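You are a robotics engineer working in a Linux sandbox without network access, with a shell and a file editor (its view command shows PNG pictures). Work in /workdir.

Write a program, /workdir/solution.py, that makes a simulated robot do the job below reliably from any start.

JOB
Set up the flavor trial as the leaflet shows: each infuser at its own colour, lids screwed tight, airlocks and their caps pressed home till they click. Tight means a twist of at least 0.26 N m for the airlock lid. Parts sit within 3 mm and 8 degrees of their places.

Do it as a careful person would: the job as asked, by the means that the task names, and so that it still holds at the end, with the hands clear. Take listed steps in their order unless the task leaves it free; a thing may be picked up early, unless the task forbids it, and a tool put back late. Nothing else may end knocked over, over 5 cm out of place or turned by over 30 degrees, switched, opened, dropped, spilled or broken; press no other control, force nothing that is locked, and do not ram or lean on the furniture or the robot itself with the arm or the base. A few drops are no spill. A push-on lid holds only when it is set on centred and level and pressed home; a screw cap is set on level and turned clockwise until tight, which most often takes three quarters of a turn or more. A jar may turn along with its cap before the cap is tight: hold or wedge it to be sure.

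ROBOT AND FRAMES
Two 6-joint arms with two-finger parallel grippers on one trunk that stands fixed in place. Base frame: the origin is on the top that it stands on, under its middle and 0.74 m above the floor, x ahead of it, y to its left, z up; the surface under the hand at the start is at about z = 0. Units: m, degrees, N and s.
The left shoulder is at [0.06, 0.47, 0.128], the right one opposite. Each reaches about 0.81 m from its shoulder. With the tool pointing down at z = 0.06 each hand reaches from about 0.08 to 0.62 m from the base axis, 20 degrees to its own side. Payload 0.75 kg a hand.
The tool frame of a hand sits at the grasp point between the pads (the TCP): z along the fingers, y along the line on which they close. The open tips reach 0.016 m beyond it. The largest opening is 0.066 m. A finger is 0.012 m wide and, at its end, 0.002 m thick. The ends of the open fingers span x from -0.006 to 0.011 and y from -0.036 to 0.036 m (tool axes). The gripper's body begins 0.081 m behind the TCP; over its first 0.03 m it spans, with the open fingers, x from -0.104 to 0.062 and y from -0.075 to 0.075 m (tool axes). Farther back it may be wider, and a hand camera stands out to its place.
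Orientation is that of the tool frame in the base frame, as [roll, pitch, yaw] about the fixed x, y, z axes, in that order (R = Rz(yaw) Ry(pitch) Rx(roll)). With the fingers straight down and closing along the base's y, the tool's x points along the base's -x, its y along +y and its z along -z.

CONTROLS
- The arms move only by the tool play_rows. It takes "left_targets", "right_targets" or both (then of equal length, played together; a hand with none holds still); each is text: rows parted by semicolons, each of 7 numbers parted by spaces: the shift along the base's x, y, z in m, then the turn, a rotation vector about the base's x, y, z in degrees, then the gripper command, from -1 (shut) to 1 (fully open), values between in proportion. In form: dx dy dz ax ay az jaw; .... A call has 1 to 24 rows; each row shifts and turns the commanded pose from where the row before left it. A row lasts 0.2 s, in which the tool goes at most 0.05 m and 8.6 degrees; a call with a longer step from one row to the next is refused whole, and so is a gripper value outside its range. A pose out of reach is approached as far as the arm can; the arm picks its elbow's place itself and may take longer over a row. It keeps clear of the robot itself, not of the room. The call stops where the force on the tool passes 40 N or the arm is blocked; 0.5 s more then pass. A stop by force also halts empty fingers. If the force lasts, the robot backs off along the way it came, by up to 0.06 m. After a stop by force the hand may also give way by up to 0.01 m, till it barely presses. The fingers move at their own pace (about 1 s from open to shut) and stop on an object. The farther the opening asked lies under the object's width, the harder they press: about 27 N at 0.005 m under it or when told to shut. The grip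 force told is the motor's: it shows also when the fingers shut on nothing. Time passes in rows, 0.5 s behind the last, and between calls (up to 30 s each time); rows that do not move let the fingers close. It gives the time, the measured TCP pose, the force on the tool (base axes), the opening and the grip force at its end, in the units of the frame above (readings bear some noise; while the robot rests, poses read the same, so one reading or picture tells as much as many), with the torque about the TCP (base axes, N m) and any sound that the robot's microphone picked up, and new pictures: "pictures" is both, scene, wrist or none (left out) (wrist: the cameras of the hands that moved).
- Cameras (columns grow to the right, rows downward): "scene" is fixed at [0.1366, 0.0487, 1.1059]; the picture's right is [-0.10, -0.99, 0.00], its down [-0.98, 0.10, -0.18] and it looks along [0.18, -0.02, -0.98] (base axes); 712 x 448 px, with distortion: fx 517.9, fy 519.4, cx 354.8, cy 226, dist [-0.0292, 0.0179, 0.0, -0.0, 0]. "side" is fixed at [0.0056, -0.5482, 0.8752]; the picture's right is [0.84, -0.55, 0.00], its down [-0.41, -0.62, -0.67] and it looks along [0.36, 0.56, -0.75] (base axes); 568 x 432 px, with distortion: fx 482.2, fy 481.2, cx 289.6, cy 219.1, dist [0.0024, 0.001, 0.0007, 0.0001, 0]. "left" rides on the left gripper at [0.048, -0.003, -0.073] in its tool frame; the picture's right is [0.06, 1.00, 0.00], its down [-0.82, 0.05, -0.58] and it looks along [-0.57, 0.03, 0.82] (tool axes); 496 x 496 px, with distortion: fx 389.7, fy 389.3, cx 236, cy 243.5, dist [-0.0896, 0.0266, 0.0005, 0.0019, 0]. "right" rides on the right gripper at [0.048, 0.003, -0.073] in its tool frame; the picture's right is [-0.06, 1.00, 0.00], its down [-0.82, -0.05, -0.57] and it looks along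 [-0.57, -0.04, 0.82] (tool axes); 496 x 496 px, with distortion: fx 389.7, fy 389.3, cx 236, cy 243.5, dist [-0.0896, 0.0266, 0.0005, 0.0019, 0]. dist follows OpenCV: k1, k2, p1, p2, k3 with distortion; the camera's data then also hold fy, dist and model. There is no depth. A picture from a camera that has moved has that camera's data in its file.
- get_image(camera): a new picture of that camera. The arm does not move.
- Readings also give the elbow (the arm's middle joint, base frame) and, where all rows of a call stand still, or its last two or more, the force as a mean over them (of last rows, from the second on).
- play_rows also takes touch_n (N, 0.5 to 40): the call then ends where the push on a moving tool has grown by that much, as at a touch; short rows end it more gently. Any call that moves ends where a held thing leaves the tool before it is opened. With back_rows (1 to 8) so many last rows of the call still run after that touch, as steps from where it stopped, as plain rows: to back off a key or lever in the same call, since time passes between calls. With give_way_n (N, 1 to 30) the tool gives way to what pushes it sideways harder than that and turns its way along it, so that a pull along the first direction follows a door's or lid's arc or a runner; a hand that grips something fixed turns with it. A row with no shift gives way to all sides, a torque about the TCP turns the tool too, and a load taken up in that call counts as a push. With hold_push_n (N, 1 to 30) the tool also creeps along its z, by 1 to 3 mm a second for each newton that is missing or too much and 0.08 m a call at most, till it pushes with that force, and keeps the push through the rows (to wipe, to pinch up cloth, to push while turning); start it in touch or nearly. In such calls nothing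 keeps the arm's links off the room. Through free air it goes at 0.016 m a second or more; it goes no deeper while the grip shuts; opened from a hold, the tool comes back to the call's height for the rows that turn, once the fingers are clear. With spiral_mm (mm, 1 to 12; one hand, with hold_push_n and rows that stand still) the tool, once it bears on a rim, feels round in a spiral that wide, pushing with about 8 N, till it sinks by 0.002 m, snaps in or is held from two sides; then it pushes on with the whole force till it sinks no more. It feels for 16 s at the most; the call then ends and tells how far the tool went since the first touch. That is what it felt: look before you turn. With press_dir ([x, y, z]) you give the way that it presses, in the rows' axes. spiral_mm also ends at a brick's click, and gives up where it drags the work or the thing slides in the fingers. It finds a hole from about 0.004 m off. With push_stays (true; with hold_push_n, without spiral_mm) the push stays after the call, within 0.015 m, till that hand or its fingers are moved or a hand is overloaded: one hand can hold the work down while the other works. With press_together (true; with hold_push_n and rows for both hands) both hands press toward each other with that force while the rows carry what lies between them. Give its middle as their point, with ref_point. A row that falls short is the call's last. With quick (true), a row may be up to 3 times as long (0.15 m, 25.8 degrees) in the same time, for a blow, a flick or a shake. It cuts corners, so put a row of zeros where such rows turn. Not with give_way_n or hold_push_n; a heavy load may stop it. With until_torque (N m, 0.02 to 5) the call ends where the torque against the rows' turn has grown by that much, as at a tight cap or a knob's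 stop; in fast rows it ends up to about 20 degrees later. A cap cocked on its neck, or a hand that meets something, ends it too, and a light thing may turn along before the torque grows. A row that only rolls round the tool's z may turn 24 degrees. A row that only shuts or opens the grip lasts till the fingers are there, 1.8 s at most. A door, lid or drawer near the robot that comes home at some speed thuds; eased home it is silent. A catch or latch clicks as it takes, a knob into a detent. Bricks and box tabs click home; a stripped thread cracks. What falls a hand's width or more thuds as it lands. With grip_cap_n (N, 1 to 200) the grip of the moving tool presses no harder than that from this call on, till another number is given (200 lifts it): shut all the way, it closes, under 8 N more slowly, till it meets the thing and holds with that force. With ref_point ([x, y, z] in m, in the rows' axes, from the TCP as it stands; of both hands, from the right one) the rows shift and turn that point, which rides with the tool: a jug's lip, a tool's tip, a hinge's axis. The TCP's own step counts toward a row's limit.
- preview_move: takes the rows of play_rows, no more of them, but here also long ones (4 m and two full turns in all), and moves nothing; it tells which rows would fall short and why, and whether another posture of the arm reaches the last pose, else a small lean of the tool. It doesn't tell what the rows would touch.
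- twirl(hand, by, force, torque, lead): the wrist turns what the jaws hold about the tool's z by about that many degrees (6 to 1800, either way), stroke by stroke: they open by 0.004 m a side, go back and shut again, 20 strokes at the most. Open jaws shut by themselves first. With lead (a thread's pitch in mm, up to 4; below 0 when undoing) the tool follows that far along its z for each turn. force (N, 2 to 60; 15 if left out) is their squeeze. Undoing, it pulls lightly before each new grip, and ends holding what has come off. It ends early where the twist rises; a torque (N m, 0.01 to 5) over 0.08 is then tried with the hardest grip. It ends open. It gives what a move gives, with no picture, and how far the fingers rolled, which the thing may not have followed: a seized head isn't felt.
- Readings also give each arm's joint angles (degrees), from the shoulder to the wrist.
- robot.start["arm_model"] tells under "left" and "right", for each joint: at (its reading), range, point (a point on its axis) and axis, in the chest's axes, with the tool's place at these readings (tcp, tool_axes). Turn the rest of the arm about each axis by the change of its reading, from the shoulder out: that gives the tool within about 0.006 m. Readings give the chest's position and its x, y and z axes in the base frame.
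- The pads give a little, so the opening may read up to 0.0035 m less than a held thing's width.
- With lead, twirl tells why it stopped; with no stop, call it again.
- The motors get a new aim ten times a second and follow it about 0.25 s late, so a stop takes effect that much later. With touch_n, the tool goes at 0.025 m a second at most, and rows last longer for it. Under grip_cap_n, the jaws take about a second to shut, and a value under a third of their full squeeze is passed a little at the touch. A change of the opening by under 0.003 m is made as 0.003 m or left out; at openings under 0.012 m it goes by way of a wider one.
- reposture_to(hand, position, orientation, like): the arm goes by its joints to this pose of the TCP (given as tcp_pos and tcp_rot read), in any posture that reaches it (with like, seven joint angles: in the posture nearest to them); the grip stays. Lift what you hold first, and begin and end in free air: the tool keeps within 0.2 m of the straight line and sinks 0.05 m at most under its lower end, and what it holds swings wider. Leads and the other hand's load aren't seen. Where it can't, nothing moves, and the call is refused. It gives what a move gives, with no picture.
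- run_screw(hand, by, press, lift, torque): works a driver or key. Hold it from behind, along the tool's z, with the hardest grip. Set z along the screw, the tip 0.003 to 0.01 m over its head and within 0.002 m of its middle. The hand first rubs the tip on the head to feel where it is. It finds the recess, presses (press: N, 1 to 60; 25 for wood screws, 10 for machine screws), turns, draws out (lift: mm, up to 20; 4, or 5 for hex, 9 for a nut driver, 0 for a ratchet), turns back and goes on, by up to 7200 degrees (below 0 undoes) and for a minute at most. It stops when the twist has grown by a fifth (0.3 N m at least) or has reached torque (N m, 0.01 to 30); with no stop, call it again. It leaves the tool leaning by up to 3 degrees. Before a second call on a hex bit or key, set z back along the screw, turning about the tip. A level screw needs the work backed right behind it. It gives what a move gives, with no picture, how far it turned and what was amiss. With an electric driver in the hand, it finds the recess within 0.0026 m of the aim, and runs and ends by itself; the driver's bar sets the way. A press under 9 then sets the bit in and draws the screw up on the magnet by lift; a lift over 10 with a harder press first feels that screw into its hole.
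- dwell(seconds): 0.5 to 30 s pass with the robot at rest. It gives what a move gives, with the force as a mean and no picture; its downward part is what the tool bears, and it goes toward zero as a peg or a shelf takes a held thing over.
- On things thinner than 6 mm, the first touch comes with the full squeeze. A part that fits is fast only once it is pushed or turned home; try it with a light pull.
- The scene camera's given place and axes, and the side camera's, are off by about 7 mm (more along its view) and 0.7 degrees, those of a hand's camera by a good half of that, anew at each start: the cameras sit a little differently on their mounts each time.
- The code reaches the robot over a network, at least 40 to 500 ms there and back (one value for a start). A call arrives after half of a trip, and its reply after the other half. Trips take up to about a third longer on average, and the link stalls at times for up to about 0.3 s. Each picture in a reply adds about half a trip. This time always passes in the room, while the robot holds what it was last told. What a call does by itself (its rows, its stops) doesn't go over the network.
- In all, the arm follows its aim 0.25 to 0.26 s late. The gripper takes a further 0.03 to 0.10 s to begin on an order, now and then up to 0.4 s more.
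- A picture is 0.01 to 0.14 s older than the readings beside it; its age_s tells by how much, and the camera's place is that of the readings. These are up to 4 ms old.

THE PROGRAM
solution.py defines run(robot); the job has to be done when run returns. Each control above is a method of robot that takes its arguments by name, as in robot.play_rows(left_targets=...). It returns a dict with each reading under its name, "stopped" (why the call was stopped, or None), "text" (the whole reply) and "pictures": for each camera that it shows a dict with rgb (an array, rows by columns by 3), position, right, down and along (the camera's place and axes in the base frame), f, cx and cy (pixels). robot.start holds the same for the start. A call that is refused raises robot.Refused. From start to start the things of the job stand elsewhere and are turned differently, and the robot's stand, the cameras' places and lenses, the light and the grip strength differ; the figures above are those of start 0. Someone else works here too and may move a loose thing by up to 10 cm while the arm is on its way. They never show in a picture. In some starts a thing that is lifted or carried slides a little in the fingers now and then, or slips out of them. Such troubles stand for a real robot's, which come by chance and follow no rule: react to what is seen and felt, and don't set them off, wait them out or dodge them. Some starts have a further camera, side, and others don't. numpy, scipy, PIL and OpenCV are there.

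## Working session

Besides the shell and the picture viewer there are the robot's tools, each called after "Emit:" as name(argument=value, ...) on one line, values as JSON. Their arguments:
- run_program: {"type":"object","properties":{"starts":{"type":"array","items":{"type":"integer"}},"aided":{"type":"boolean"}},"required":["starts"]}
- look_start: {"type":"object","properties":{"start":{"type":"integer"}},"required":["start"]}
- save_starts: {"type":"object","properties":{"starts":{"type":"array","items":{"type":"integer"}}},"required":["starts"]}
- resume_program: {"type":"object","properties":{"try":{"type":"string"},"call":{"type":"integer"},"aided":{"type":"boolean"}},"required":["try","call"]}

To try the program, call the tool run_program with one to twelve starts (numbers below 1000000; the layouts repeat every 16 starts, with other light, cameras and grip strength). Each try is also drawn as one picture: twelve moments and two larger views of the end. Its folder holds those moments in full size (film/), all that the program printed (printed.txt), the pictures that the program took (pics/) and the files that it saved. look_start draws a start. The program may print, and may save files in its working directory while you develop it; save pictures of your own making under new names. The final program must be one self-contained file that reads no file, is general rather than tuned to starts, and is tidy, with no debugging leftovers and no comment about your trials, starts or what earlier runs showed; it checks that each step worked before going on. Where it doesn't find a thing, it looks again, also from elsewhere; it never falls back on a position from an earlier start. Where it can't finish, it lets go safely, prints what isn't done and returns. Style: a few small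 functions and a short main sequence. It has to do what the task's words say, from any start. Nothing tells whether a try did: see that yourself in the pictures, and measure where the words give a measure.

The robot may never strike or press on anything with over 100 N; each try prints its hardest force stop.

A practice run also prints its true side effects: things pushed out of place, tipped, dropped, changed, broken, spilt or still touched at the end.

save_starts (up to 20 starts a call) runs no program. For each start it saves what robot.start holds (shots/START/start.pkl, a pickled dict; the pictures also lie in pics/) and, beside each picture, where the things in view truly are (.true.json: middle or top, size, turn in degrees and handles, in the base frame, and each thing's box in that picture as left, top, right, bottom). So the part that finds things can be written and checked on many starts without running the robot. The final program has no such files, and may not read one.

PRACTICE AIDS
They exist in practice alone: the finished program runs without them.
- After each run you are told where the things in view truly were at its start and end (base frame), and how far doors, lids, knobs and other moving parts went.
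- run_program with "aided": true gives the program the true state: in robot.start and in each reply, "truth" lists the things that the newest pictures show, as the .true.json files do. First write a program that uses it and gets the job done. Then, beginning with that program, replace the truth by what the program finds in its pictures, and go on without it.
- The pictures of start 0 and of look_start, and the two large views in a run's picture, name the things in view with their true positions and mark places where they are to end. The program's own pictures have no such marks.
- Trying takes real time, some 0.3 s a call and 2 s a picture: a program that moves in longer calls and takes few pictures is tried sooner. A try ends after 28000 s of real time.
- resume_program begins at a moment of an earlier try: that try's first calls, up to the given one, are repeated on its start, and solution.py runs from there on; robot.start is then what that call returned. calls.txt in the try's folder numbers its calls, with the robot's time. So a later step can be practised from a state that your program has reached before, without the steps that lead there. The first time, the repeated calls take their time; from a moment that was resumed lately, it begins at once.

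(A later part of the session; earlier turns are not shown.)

```bash
cd /workdir && wc -l src/*.py && cat build.sh && cat dev/cfg.json && cat src/00_head.py src/10_arm.py
```

```text
  101 src/00_head.py
  191 src/10_arm.py
   42 src/15_shapes.py
  113 src/17_parts.py
  113 src/20_sight.py
  102 src/30_survey.py
  200 src/33_bench.py
   70 src/35_calib.py
  124 src/45_plan.py
  307 src/50_skills.py
   88 src/90_main.py
 1451 total
#!/bin/bash
# usage: build.sh [dev files...]  -> solution.py
cd /workdir; cat src/*.py "$@" > solution.py; python3 -m py_compile solution.py && wc -l solution.py
{"mishaps":14,"drops":3}
"""Sets up the flavor trial in the leaflet's order: jars, infusers, lids, airlock bodies, bells, caps, thermometer.

Poses are 4 x 4 matrices, lengths metres, angles radians. A part's own frame has its origin in the middle of its foot
and z up its axis.
"""
import re
from contextlib import suppress
from copy import copy
from dataclasses import dataclass, replace
from itertools import permutations, product

import cv2
import numpy as np
from numpy.linalg import inv
from scipy.optimize import least_squares
from scipy.spatial import cKDTree
from scipy.spatial.transform import Rotation

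MM, DEG = 0.001, np.pi / 180
UP = np.array([0.0, 0.0, 1.0])


class Mishap(Exception):
    """A step did not work out."""


class Slip(Mishap):
    """A part is no longer between the fingers."""


# ---------------------------------------------------------------- geometry

def norm(v):
    return np.linalg.norm(v, axis=-1)


def unit(v):
    return v / np.maximum(norm(v), 1e-12)[..., None]


def shift(x=0.0, y=0.0, z=0.0):
    return np.array([[1, 0, 0, x], [0, 1, 0, y], [0, 0, 1, z], [0, 0, 0, 1.0]])


def pitch(a):
    c, s = np.cos(a), np.sin(a)
    return np.array([[c, 0, s, 0], [0, 1, 0, 0], [-s, 0, c, 0], [0, 0, 0, 1]])


def spin(a):
    c, s = np.cos(a), np.sin(a)
    return np.array([[c, -s, 0, 0], [s, c, 0, 0], [0, 0, 1, 0], [0, 0, 0, 1]])


def motion(twist, pivot=np.zeros(3)):
    """The pose (or poses) that a shift and a rotation vector about the pivot lead to."""
    pose = np.zeros(twist.shape[:-1] + (4, 4))
    pose[..., :3, :3] = turn = Rotation.from_rotvec(twist[..., 3:]).as_matrix()
    pose[..., :3, 3] = twist[..., :3] + pivot - turn @ pivot
    pose[..., 3, 3] = 1
    return pose


def twist_of(pose):
    return np.r_[pose[:3, 3], Rotation.from_matrix(pose[:3, :3]).as_rotvec()]


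def apply(pose, points):
    return np.asarray(points) @ pose[..., :3, :3].swapaxes(-1, -2) + (pose[..., None, :3, 3] if pose.ndim > 2 else pose[:3, 3])


def bearing(v):
    return np.arctan2(v[..., 1], v[..., 0])


def apart(a, b):
    """The level distance between two poses."""
    return norm(a[:2, 3] - b[:2, 3])


def on_table(pose):
    return shift(*pose[:2, 3]) @ spin(bearing(pose[:3, 0]))


def askew(pose):
    return pose[2, 2] < np.cos(9 * DEG)


def angle_between(a, b):
    return np.arccos(np.clip((np.sum(a[:3, :3] * b[:3, :3]) - 1) / 2, -1, 1))


def excess(value, easy, step):
    return (np.maximum(value - easy, 0) / step)**2


def spread(*values):
    """Six uncertainties given in mm and degrees."""
    return np.array(values) * np.repeat([MM, DEG], 3)


# ---------------------------------------------------------------- arms

ELBOW, FOREARM, HAND = np.array([0.0595, 0.0, 0.3]), 0.3, 0.2
LOWEST, HIGHEST = DEG * np.array([[-172, -100, 5, -172, -102, -172], [172, 68, 170, 172, 122, 172]])
FRICTION_BAND = DEG * np.array([0.3, 0.55, 0.5, 0.14, 0.1, 0.2])
STIFFNESS = np.array([200, 230, 240, 80, 80, 80])
WIDEST, PAD = 0.066, 0.003
CAMERA = shift(0.048, 0, -0.073) @ pitch(-35 * DEG)


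def box(x0, x1, y, z0, z1):
    """Balls (x, y, z, radius) that fill a box."""
    return [(*p, 0.005) for p in product(*(np.linspace(a, b, int((b - a) / 0.024) + 2) for a, b in ((x0, x1), (-y, y), (z0, z1))))]


BULK = np.array(box(-0.027, 0.027, 0.075, -0.11, -0.06) + box(0.03, 0.062, 0.02, -0.1, -0.066) + box(-0.12, -0.03, 0.03, -0.13, -0.081)
                + [(0, 0, z, 0.045) for z in (-0.14, -0.18, -0.22)])
FINGER = np.array([(x, y, z, 0) for z in np.linspace(0.015, -0.057, 10) for y in (0, 0.0086 - 0.44 * z) for x in
                   np.linspace(np.interp(z, [-0.057, 0.015], [-0.03, -0.0025]), np.interp(z, [-0.055, -0.04, 0.015], [0.028, 0.017, 0.008]), 3)])


def finger_outlines(opening):
    """The corners of what each finger hides from the hand's camera, in the tool frame."""
    corners = np.array([(-0.003, 0, 0.015), (0.009, 0, 0.015), (-0.014, 0, -0.05), (0.022, 0.014, -0.04), (0, 0.06, -0.04)]) + [0, opening / 2, 0]
    return np.array([corners, corners * [1, -1, 1]])


def leaning(heading, tilt=0.0):
    """The tool pointing down, leant by tilt toward the heading, which is also the way that its camera looks."""
    return spin(heading) @ pitch(np.pi - tilt)


class Arm:
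    """One arm. Its joint readings are off by constant angles (offset), and so is the seat of its camera (mount)."""

    def __init__(self, robot, name):
        self.robot, self.name = robot, name
        self.sign = -1 if name == "left" else 1
        self.shoulder = np.add(robot.start["arm_model"][name]["point"][1], robot.start["chest position"])
        self.offset, self.slack, self.opening, self.bumps = np.zeros(6), np.zeros(6), WIDEST, []
        self.held, self.grasp, self.parked, self.clicked = None, None, False, False
        self.read(robot.start)
        self.aim, self.command = self.q, self.pose
        self.mount = inv(self.pose) @ View(robot.start["pictures"][name]).pose

    def links(self, q):
        """The poses of elbow and tool."""
        s = self.sign
        elbow = shift(*self.shoulder) @ spin(s * q[0]) @ pitch(q[1]) @ shift(*ELBOW) @ pitch(q[2])
        return elbow, elbow @ shift(z=FOREARM) @ spin(s * q[3]) @ pitch(q[4]) @ spin(s * q[5]) @ shift(z=HAND)

    def forward(self, q):
        return self.links(q)[1]

    def span(self, pose):
        return norm(pose[:3, 3] - HAND * pose[:3, 2] - self.shoulder)

    def inverse(self, pose):
        s, upper, kink = self.sign, norm(ELBOW), np.arctan2(ELBOW[0], ELBOW[2])
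        wrist, span = pose[:3, 3] - HAND * pose[:3, 2] - self.shoulder, np.clip(self.span(pose), 0.05, 0.6057)
        lift = np.arctan2(norm(wrist[:2]), wrist[2]) - kink - np.arccos((upper**2 + span**2 - FOREARM**2) / (2 * upper * span))
        bend = np.pi + kink - np.arccos((upper**2 + FOREARM**2 - span**2) / (2 * upper * FOREARM))
        m = (spin(bearing(wrist)) @ pitch(lift + bend)).T @ pose
        return np.array([s * bearing(wrist), lift, bend, s * bearing(m[:, 2]), np.arccos(np.clip(m[2, 2], -1, 1)),
                         s * np.arctan2(m[2, 1], -m[2, 0])])

    def joints(self, pose):
        """The joint angles for a pose, as far as their ranges allow."""
        return self.inverse(pose).clip(LOWEST, HIGHEST)

    def strain(self, pose):
        """What it costs to work at a pose: nothing while the joints are far from their limits and the hand has met nothing there."""
        q, span = self.inverse(pose), self.span(pose)
        limits = np.maximum(LOWEST - q, q - HIGHEST)
        if span > 0.604 or limits.max() > 0 or q[4] < 12 * DEG:
            return np.inf
        bumps = sum(norm((bump - pose)[:3, 3]) < 0.03 and angle_between(bump, pose) < 25 * DEG for bump in self.bumps)
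        return (8 * bumps + excess(limits, -12 * DEG, 5 * DEG).sum() + excess(span, 0.565, 0.018) + excess(span, 0.594, 0.002)
                + excess(-span, -0.26, 0.03) + excess(-q[4], -30 * DEG, 10 * DEG) + excess(abs(q[3]), 20 * DEG, 70 * DEG))

    def balls(self, pose, opening, load=None):
        """Middles and radii of balls that stand for forearm and hand, and for a load given by its outline in the tool frame."""
        finger = FINGER + [0, opening / 2, 0, 0]
        balls = np.vstack([BULK, finger, finger * [1, -1, 1, 1], np.zeros((0, 4)) if load is None else np.c_[load, 0 * load[:, 0]]])
        forearm = np.linspace(self.links(self.inverse(pose))[0][:3, 3], pose[:3, 3] - HAND * pose[:3, 2], 7)
        return np.vstack([apply(pose, balls[:, :3]), forearm]), np.r_[balls[:, 3], [0.045] * 7]

    def raised(self, pose, level):
        """The pose lifted to a level, and drawn in toward the shoulder where it would be out of reach there."""
        pose = shift(z=max(level - pose[2, 3], 0)) @ pose
        wrist = pose[:3, 3] - HAND * pose[:3, 2] - self.shoulder
        return shift(*wrist[:2] * min(np.sqrt(0.597**2 - wrist[2]**2) / norm(wrist[:2]) - 1, 0)) @ pose

    def leaning_on(self, force):
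        """How far the joints have to be led beyond their place to bear on something with a force."""
        return np.array([(self.forward(self.q + e) - self.pose)[:3, 3] @ force for e in 1e-5 * np.eye(6)]) / 1e-5 / STIFFNESS

    def read(self, reply):
        self.reply = reply
        turn = Rotation.from_euler("xyz", reply[self.name + "_tcp_rot"], degrees=True).as_rotvec()
        self.q = self.inverse(motion(np.r_[reply[self.name + "_tcp_pos"], turn])) + self.offset
        self.pose = self.forward(self.q)
        self.width = reply[self.name + "_grip_width"]

    def play(self, path, band=FRICTION_BAND, **stops):
        """Leads the joints through the path, allowing for their friction. Gives the reason if the robot stopped short."""
        q, rows, lead = self.aim, [], self.inverse(self.command) - self.aim - self.slack
        for goal in path:
            self.slack += (np.sign(goal - q) * band - self.slack) * np.minimum(abs(goal - q) / (0.3 * DEG), 1)
            q, before, self.command = goal, self.command, self.forward((goal + self.slack + lead).clip(LOWEST - 2.5 * DEG, HIGHEST + 2.5 * DEG))
            step = np.r_[(self.command - before)[:3, 3], twist_of(self.command @ inv(before))[3:] / DEG]
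            n = int(max(norm(step[:3]) / 0.049, norm(step[3:]) / 8.5)) + 1
            rows += [" ".join(f"{v:.6f}" for v in [*step / n, 2 * self.opening / WIDEST - 1])] * n
        self.aim, self.parked = q, False
        for k in range(0, len(rows), 24):
            self.read(self.robot.play_rows(**{self.name + "_targets": ";".join(rows[k:k + 24])}, **stops))
            self.clicked |= bool(re.search("^heard.*(snap|click)", self.reply["text"], re.M))
            if self.reply["stopped"]:
                self.halt()
                return self.reply["stopped"]
        if norm((self.pose - self.forward(q))[:3, 3]) > 0.08 or angle_between(self.pose, self.forward(q)) > 15 * DEG:
            self.halt()
            self.anchor()
            return "fell short"

    def relax(self):
        """Stops pushing, and stays where it is."""
        self.play([self.q], band=0)

    def halt(self):
        self.aim, self.command, self.slack = self.q, self.forward(self.q - self.offset), np.zeros(6)

    def anchor(self):
        """Sends the arm to the pose that it was led to, so that the robot's commanded pose is known exactly."""
        turn = Rotation.from_matrix(self.command[:3, :3]).as_euler("xyz", degrees=True)
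        with suppress(self.robot.Refused):
            self.read(self.robot.reposture_to(hand=self.name, position=self.command[:3, 3].tolist(), orientation=turn.tolist(),
                                              like=self.reply[self.name + "_joint angles"]))
        self.aim = self.q

    def go(self, path):
        stopped = self.play(path)
        if stopped and "left the tool" in stopped:
            raise Slip(f"a part slipped out of the {self.name} hand")
        if stopped:
            self.blocked()

    def blocked(self, why="the hand has met something"):
        """Gives a step up, and notes the pose as one to keep away from."""
        self.bumps.append(self.pose)
        raise Mishap(why)

    def line(self, pose, step=0.03, start=None):
        """The joint path that takes the tool straight to a pose."""
        start = self.forward(self.aim) if start is None else start
        way = twist_of(inv(start) @ pose)
        n = int(max(norm(way[:3]) / step, norm(way[3:]) / 0.12)) + 1
        return [self.joints(start @ motion(way * k / n)) for k in range(1, n + 1)]

    def swing(self, q, start=None):
        """The joint path that turns all joints evenly."""
        start = self.aim if start is None else start
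        n = int((abs(q - start) / [0.07, 0.07, 0.07, 0.12, 0.12, 0.13]).max()) + 1
        return [start + (q - start) * k / n for k in range(1, n + 1)]

    def settle(self, pose, within=0.7 * MM, tries=4):
        """Corrects what the soft joints leave, coming in from the side from which the tool will go on down."""
        goal = self.inverse(pose)
        back = goal - np.where(self.inverse(shift(z=-0.015) @ pose) - goal < -1e-3, -1, 1) * 0.35 * DEG
        for k in range(tries):
            self.aim = self.q if k < 2 else (self.q + goal) / 2
            self.go([back, back, (back + goal) / 2, goal])
            miss = norm((self.pose - pose)[:3, 3] * [1, 1, 0.4])
            if miss < within:
                break
            if k and miss > 0.006:
                self.blocked()

    def grip(self, opening, force=20):
        self.opening = min(opening, WIDEST)
        self.play([self.aim], grip_cap_n=force)

    def view(self, picture=None):
        """A picture of the hand's camera, with the fingers marked as hiding what lies behind them."""
        picture = picture or self.robot.get_image(camera=self.name)["pictures"][self.name]
        view = View(picture, self.pose @ self.mount)
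        for finger in finger_outlines(self.width):
            view.hide(finger, self.pose)
        return view
```

```bash
cd /workdir && cat src/15_shapes.py src/17_parts.py src/20_sight.py
```

```text
# ---------------------------------------------------------------- shapes and their edges

def ring(radius, z, x=0.0, y=0.0):
    a = np.linspace(0, 2 * np.pi, int(16 + 1000 * radius), endpoint=False)
    c, s = np.cos(a), np.sin(a)
    return np.c_[x + radius * c, y + radius * s, z + 0 * a, -s, c, 0 * a]


def stroke(a, b, step=0.004):
    a, b = np.array(a), np.array(b)
    n = int(norm(b - a) / step) + 1
    return np.c_[a + (b - a) * (np.arange(n)[:, None] + 0.5) / n, np.tile(unit(b - a), (n, 1))]


def rectangle(x0, x1, y0, y1, z, step=0.006):
    corners = [(x0, y0, z), (x1, y0, z), (x1, y1, z), (x0, y1, z)]
    return np.vstack([stroke(corners[k - 1], corners[k], step) for k in range(4)])


def turned_edges(walls, rings, eye, glass=False):
    """Points and directions of the edges that a stack of cylinders (radius, from, to) shows to an eye."""
    edges = [ring(*r) for r in rings]
    for radius, z0, z1 in walls:
        graze = np.arccos(min(radius / norm(eye[:2]), 1))
        for a in bearing(eye) + np.array([-graze, graze]) if graze else ():
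            x, y = radius * np.cos(a), radius * np.sin(a)
            foreshortening = norm(unit(eye - (x, y, (z0 + z1) / 2))[:2]) + 0.01
            edges.append(stroke((x, y, z0), (x, y, z1), min(radius / 3, 0.004) / foreshortening))
    edges = np.vstack(edges)
    rays = edges[:, None, :3] + unit(eye - edges[:, None, :3]) * np.geomspace(0.001, 0.08, 16)[:, None]
    hidden = np.zeros(len(edges), bool)
    for radius, z0, z1 in () if glass else walls:
        hidden |= ((norm(rays[..., :2]) < radius - 0.0003) & (rays[..., 2] > z0) & (rays[..., 2] < z1)).any(1)
    return edges[~hidden]


def finger_edges(eye=None):
    """The outline that the open fingers show to the hand's camera, in the tool frame."""
    corners = np.array([[-0.0109, 0.033, -0.0355], [-0.0023, 0.033, 0.0145], [0.008, 0.033, 0.0145], [0.0144, 0.0389, -0.0105]])
    return np.vstack([stroke(a * side, b * side, 0.0015) for side in ([1, 1, 1], [1, -1, 1]) for a, b in zip(corners, corners[1:])])


# ---------------------------------------------------------------- the things of the job

@dataclass(frozen=True)
class Block:
    """The holder or the rack."""
    name: str
    half: tuple
    height: float
    holes: tuple           # radius, height, x, y
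    tags: tuple = ()       # x from, x to, y from, y to
    radius: float = 0.0
    least: float = 0.3

    def edges(self, eye=None):
        x, y = self.half
        return np.vstack([rectangle(-x, x, -y, y, self.height, 0.01), *(ring(*hole) for hole in self.holes),
                          *(rectangle(*tag, self.height) for tag in self.tags)])

    def outline(self):
        x, y = self.half
        return np.array(list(product((-x, x), (-y, y), (0, self.height))))


@dataclass(frozen=True)
class Kind:
    """A kind of round part."""
    name: str
    walls: tuple           # cylinders: radius, from, to
    rings: tuple           # round edges: radius, height
    hold: float            # the height at which the pads take it,
    depth: float           # and how far beyond the TCP that lies
    entry: float           # the height of its foot over the table when it meets its place,
    inside: float          # when it is surely in,
    release: float         # when it is let go,
    seat: float            # and when it is home
    tilts: tuple           # the ways in which it may come to rest: degrees from upright
    least: float = 0.4     # the poorest match of edges that counts as seeing it
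    glass: bool = False
    stem: float = 0.0      # the length of a thin end under it
    half: tuple = (0.0, 0.0)

    @property
    def radius(self):
        return max(wall[0] for wall in self.walls)

    @property
    def height(self):
        return max(edge[1] for edge in self.rings)

    def edges(self, eye):
        return turned_edges(self.walls, self.rings, eye, self.glass)

    def turned_over(self, pose):
        return pose @ shift(z=self.stem + self.height) @ pitch(np.pi)

    def outline(self):
        rings = [*self.rings, *((r, z) for r, *ends in self.walls for z in ends)]
        return np.vstack([ring(*r)[::3, :3] for r in rings])


SLOTS = [(-0.1184, 0.0042), (-0.0231, 0.0042), (0.0722, 0.0042), (0.1393, 0.0042)]
WELL = 3
HOLDER = Block("holder", (0.165, 0.042), 0.034, tuple((0.027 if k < WELL else 0.0073, 0.0324, *xy) for k, xy in enumerate(SLOTS)),
               tuple((x - 0.0301, x + 0.0301, -0.0416, -0.0278) for x, _ in SLOTS[:WELL]))
RACK = Block("rack", (0.1145, 0.0185), 0.022, ())

JAR = Kind("jar", ((0.0263, 0.008, 0.075),), ((0.0212, 0.0955), (0.0241, 0.0955), (0.0243, 0.005)),
           hold=0.068, depth=0.005, entry=0.034, inside=0.02, release=0.008, seat=0.008, tilts=(0, 90), least=0.3, glass=True)
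INFUSER = Kind("infuser", ((0.0195, 0, 0.044), (0.0239, 0.044, 0.047)), ((0.0195, 0), (0.0239, 0.044), (0.0239, 0.047), (0.0172, 0.047)),
               hold=0.0455, depth=0.001, entry=0.1035, inside=0.086, release=0.078, seat=0.0595, tilts=(0, 86, 180))
LID = Kind("lid", ((0.0282, 0, 0.0172), (0.0098, 0.0172, 0.022)),
           ((0.0282, 0), (0.0249, 0), (0.0282, 0.0172), (0.0098, 0.0172), (0.0098, 0.022), (0.0066, 0.022)),
           hold=0.0095, depth=0.0085, entry=0.1065, inside=0.1043, release=0.098, seat=0.092, tilts=(0, 90, 180))
BODY = Kind("airlock body", ((0.0175, 0.025, 0.078), (0.0036, 0.001, 0.015)), ((0.0175, 0.025), (0.0175, 0.078)),
            hold=0.056, depth=0.007, entry=0.114, inside=0.106, release=0.1, seat=0.097, tilts=(90, 55, 120, 180), least=0.37, stem=0.025)
BELL = Kind("airlock bell", ((0.0103, 0, 0.0375),), ((0.0103, 0), (0.0103, 0.0375)),
            hold=0.028, depth=0.0105, entry=0.175, inside=0.167, release=0.16, seat=0.135, tilts=(0, 90))
CAP = Kind("airlock cap", ((0.021, 0, 0.0113),), ((0.0213, 0), (0.0177, 0), (0.0207, 0.0113)),
           hold=0.0065, depth=0.0105, entry=0.175, inside=0.173, release=0.168, seat=0.167, tilts=(0, 90, 180))
THERMOMETER = Kind("thermometer", ((0.0052, 0, 0.024), (0.007, 0.024, 0.118), (0.0065, 0.118, 0.126)), ((0.0065, 0.118), (0.0065, 0.126)),
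                   hold=0.1, depth=0.011, entry=0.034, inside=0.02, release=0.008, seat=0.008, tilts=(90,), least=0.25)
# From close by a body is clear as glass, so other edges tell where it is: on the table its collar, in the fingers its tube,
# in a stack the lid under it.
CUP = replace(BODY, walls=((0.018, 0.025, 0.078),), rings=((0.018, 0.078), (0.0166, 0.078)), least=0.14, glass=True)
CLOSE_UP = {BODY: replace(BODY, walls=(*CUP.walls, (0.0048, 0.002, 0.015), (0.0074, 0.019, 0.023)),
                          rings=(*CUP.rings, (0.0178, 0.025), (0.0075, 0.0163)), least=0.28)}
IN_HAND = {BODY: replace(CUP, walls=(*CUP.walls, (0.0166, 0.027, 0.078), (0.005, 0.03, 0.072), (0.0038, 0.001, 0.013)),
                         rings=(*CUP.rings, (0.0172, 0.025), (0.005, 0.072), (0.0034, 0.072)), least=0.25)}
IN_STACK = {BODY: replace(CUP, rings=(*CUP.rings, (0.0282, 0.013), (0.0098, 0.018)), least=0.22)}
ORDER = (JAR, INFUSER, LID, BODY, BELL, CAP, THERMOMETER)
GOES_ON = {INFUSER: JAR, LID: INFUSER, BODY: LID, BELL: BODY, CAP: BODY}
FLAVOURS = ("yellow", "purple", "green")


@dataclass(eq=False)
class Thing:
    kind: Kind
    look: str
    pose: np.ndarray = None
    slot: int = None
    done: bool = False
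    likeness: float = 0.0    # how much it looked like itself from afar

    def middle(self):
        return self.pose @ shift(z=self.kind.height / 2)


def resting(kind, pose, tilt):
    """A part with its middle over a pose on the table, and its top tipped toward x by tilt degrees."""
    pose = pose @ pitch(tilt * DEG) @ shift(z=-kind.height / 2)
    return shift(z=-apply(pose, kind.outline())[:, 2].min()) @ pose


# ---------------------------------------------------------------- pictures

class View:
    """A picture together with the pose of its camera."""

    def __init__(self, picture, pose=None):
        self.rgb, self.picture = picture["rgb"], picture
        axes = Rotation.from_matrix(np.array([picture[k] for k in ("right", "down", "along")]).T).as_rotvec()
        self.pose = motion(np.r_[picture["position"], axes]) if pose is None else pose
        self.open = np.pad(np.ones(np.subtract(self.rgb.shape[:2], 8), np.uint8), 4)
        self.tone = cv2.GaussianBlur(np.log(self.rgb.astype(np.float32) + 40), (0, 0), 1.0)
        gx, gy = (cv2.Sobel(self.tone, -1, k, 1 - k) / 8 for k in (1, 0))
        xx, xy, yy = (gx * gx).sum(2), (gx * gy).sum(2), (gy * gy).sum(2)
        self.faint = max(2.5 * np.sqrt(np.median(xx + yy)), 0.01)
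        level = self.faint**2 + 0.5 * (xx + yy + cv2.dilate(xx + yy, np.ones((3, 3))))
        self.grain, self.blurred = np.dstack([(xx - yy) / level, 2 * xy / level]).astype(np.float32), {}

    def project(self, points, pose=np.eye(4)):
        p, (k1, k2, p1, p2, k3) = self.picture, self.picture["dist"]
        c = apply((inv(self.pose) @ pose).astype(np.float32), np.asarray(points, np.float32))
        x, y = (c[..., k] / np.maximum(c[..., 2], 1e-3) for k in (0, 1))
        r = np.minimum(x * x + y * y, 1.5)
        gain = 1 + r * (k1 + r * (k2 + r * k3))
        return np.stack([p["f"] * (x * gain + 2 * p1 * x * y + p2 * (r + 2 * x * x)) + p["cx"],
                         p["fy"] * (y * gain + 2 * p2 * x * y + p1 * (r + 2 * y * y)) + p["cy"]], -1)

    def without(self, things, margin=9):
        """The same picture, with these things marked as hiding what lies behind them."""
        view = copy(self)
        view.open = self.open.copy()
        for thing in things:
            view.hide(thing.kind.outline(), thing.pose, margin)
        return view

    def hide(self, points, pose, margin=9):
        if apply(inv(self.pose) @ pose, points)[:, 2].min() < 0.01:
            return
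        hull = cv2.convexHull(self.project(points, pose).clip(-3000, 3000).astype(np.int32))
        cv2.fillConvexPoly(self.open, hull, 0)
        cv2.polylines(self.open, [hull], True, 0, margin)

    def lay(self, edges, pose):
        """Where edges fall in the picture, their normals there, and which of them are in open sight."""
        uv = self.project(edges[:, :3], pose)
        along = unit(self.project(edges[:, :3] + MM * edges[:, 3:], pose) - uv)
        return uv, along[:, ::-1] * [1, -1], sample(self.open, uv[None])[0] > 0

    def nearest_edge(self, uv, normal, reach):
        """How far along each normal the next edge in the picture lies, and how clear it is (0 to 1)."""
        steps = np.arange(-reach - 1, reach + 1.1, 0.5)
        profile = sample(self.tone, uv[:, None] + normal[:, None] * steps[:, None])
        slope, steps = norm(profile[:, 2:] - profile[:, :-2]), steps[2:-2]
        before, here, after = slope[:, :-2], slope[:, 1:-1], slope[:, 2:]
        clear = here**2 / (here**2 + self.faint**2) * (here >= np.maximum(before, after))
        at = np.arange(len(uv)), (clear * np.exp(-(steps / reach)**2)).argmax(1)
        fine = 0.25 * (after - before)[at] / np.maximum((2 * here - before - after)[at], 1e-6)
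        return steps[at[1]] + fine.clip(-0.5, 0.5), clear[at]

    def agreement(self, uv, normal, blur):
        """How well the picture's edges run along those at uv."""
        if blur not in self.blurred:
            self.blurred[blur] = cv2.GaussianBlur(self.grain, (0, 0), blur) * np.float32(max(1, blur / 1.2))
        double = np.c_[normal[:, 0]**2 - normal[:, 1]**2, 2 * normal[:, 0] * normal[:, 1]].astype(np.float32)
        return np.einsum("knc,nc->kn", sample(self.blurred[blur], uv), double) * sample(self.open, uv)


def sample(image, uv):
    return cv2.remap(image, uv.astype(np.float32), None, cv2.INTER_LINEAR)


@dataclass
class Fit:
    pose: np.ndarray
    match: float
    seen: float
    points: int
    information: np.ndarray
    pivot: np.ndarray


def fit(view, edges_for, pose, sigma, pivot=np.zeros(3), draws=4000):
    """Moves a shape, within about sigma of its pose, till its edges lie on those of the picture."""
    def placed(x):
        return pose @ motion(x * sigma, pivot)

    def laid(x):
        edges = edges_for((inv(placed(x)) @ view.pose)[:3, 3])
        return edges[:, :3], *view.lay(edges, placed(x))

    rng, x = np.random.default_rng(0), np.zeros(6)
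    points, uv, normal, seen = laid(x)
    pixels = np.median(norm(view.project(points, placed(np.eye(6))) - uv), 1) + 1e-6
    cloud = np.vstack([x, rng.uniform(-2.5, 2.5, (draws, 6))])
    for blur in np.geomspace(np.clip(np.sort(pixels)[-2] / 8, 1.5, 5), 1.0, 5) if draws else ():
        score = view.agreement(view.project(points, placed(cloud)), normal, blur).mean(1) - 0.004 * (cloud**2).sum(1)
        best = cloud[np.argsort(-score)[:30]]
        cloud = np.vstack([best, np.repeat(best, 30, 0) + rng.normal(size=(900, 6)) * np.minimum(blur / pixels, 0.6)])
        x = best[0]
        points, uv, normal, seen = laid(x)
    for reach in (5, 4, 3, 2, 2):
        off, clear = view.nearest_edge(uv, normal, reach)
        slopes = ((view.project(points, placed(x + 0.05 * np.eye(6))) - uv) * normal).sum(2).T / 0.05
        step = np.zeros(6)
        for _ in range(4):
            weight = 0.5 * seen * clear / (1 + (3 * (off - slopes @ step) / reach)**2)
            information = slopes.T @ (slopes * weight[:, None])
            step = np.linalg.solve(information + np.eye(6), slopes.T @ (weight * off) - x)
        x = x + step
        points, uv, normal, seen = laid(x)
    match = view.agreement(uv[None], normal, 0.6).sum() / max(seen.sum(), 12)
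    return Fit(placed(x), match, seen.mean(), seen.sum(), information / np.outer(sigma, sigma), shift(*-pivot))
```

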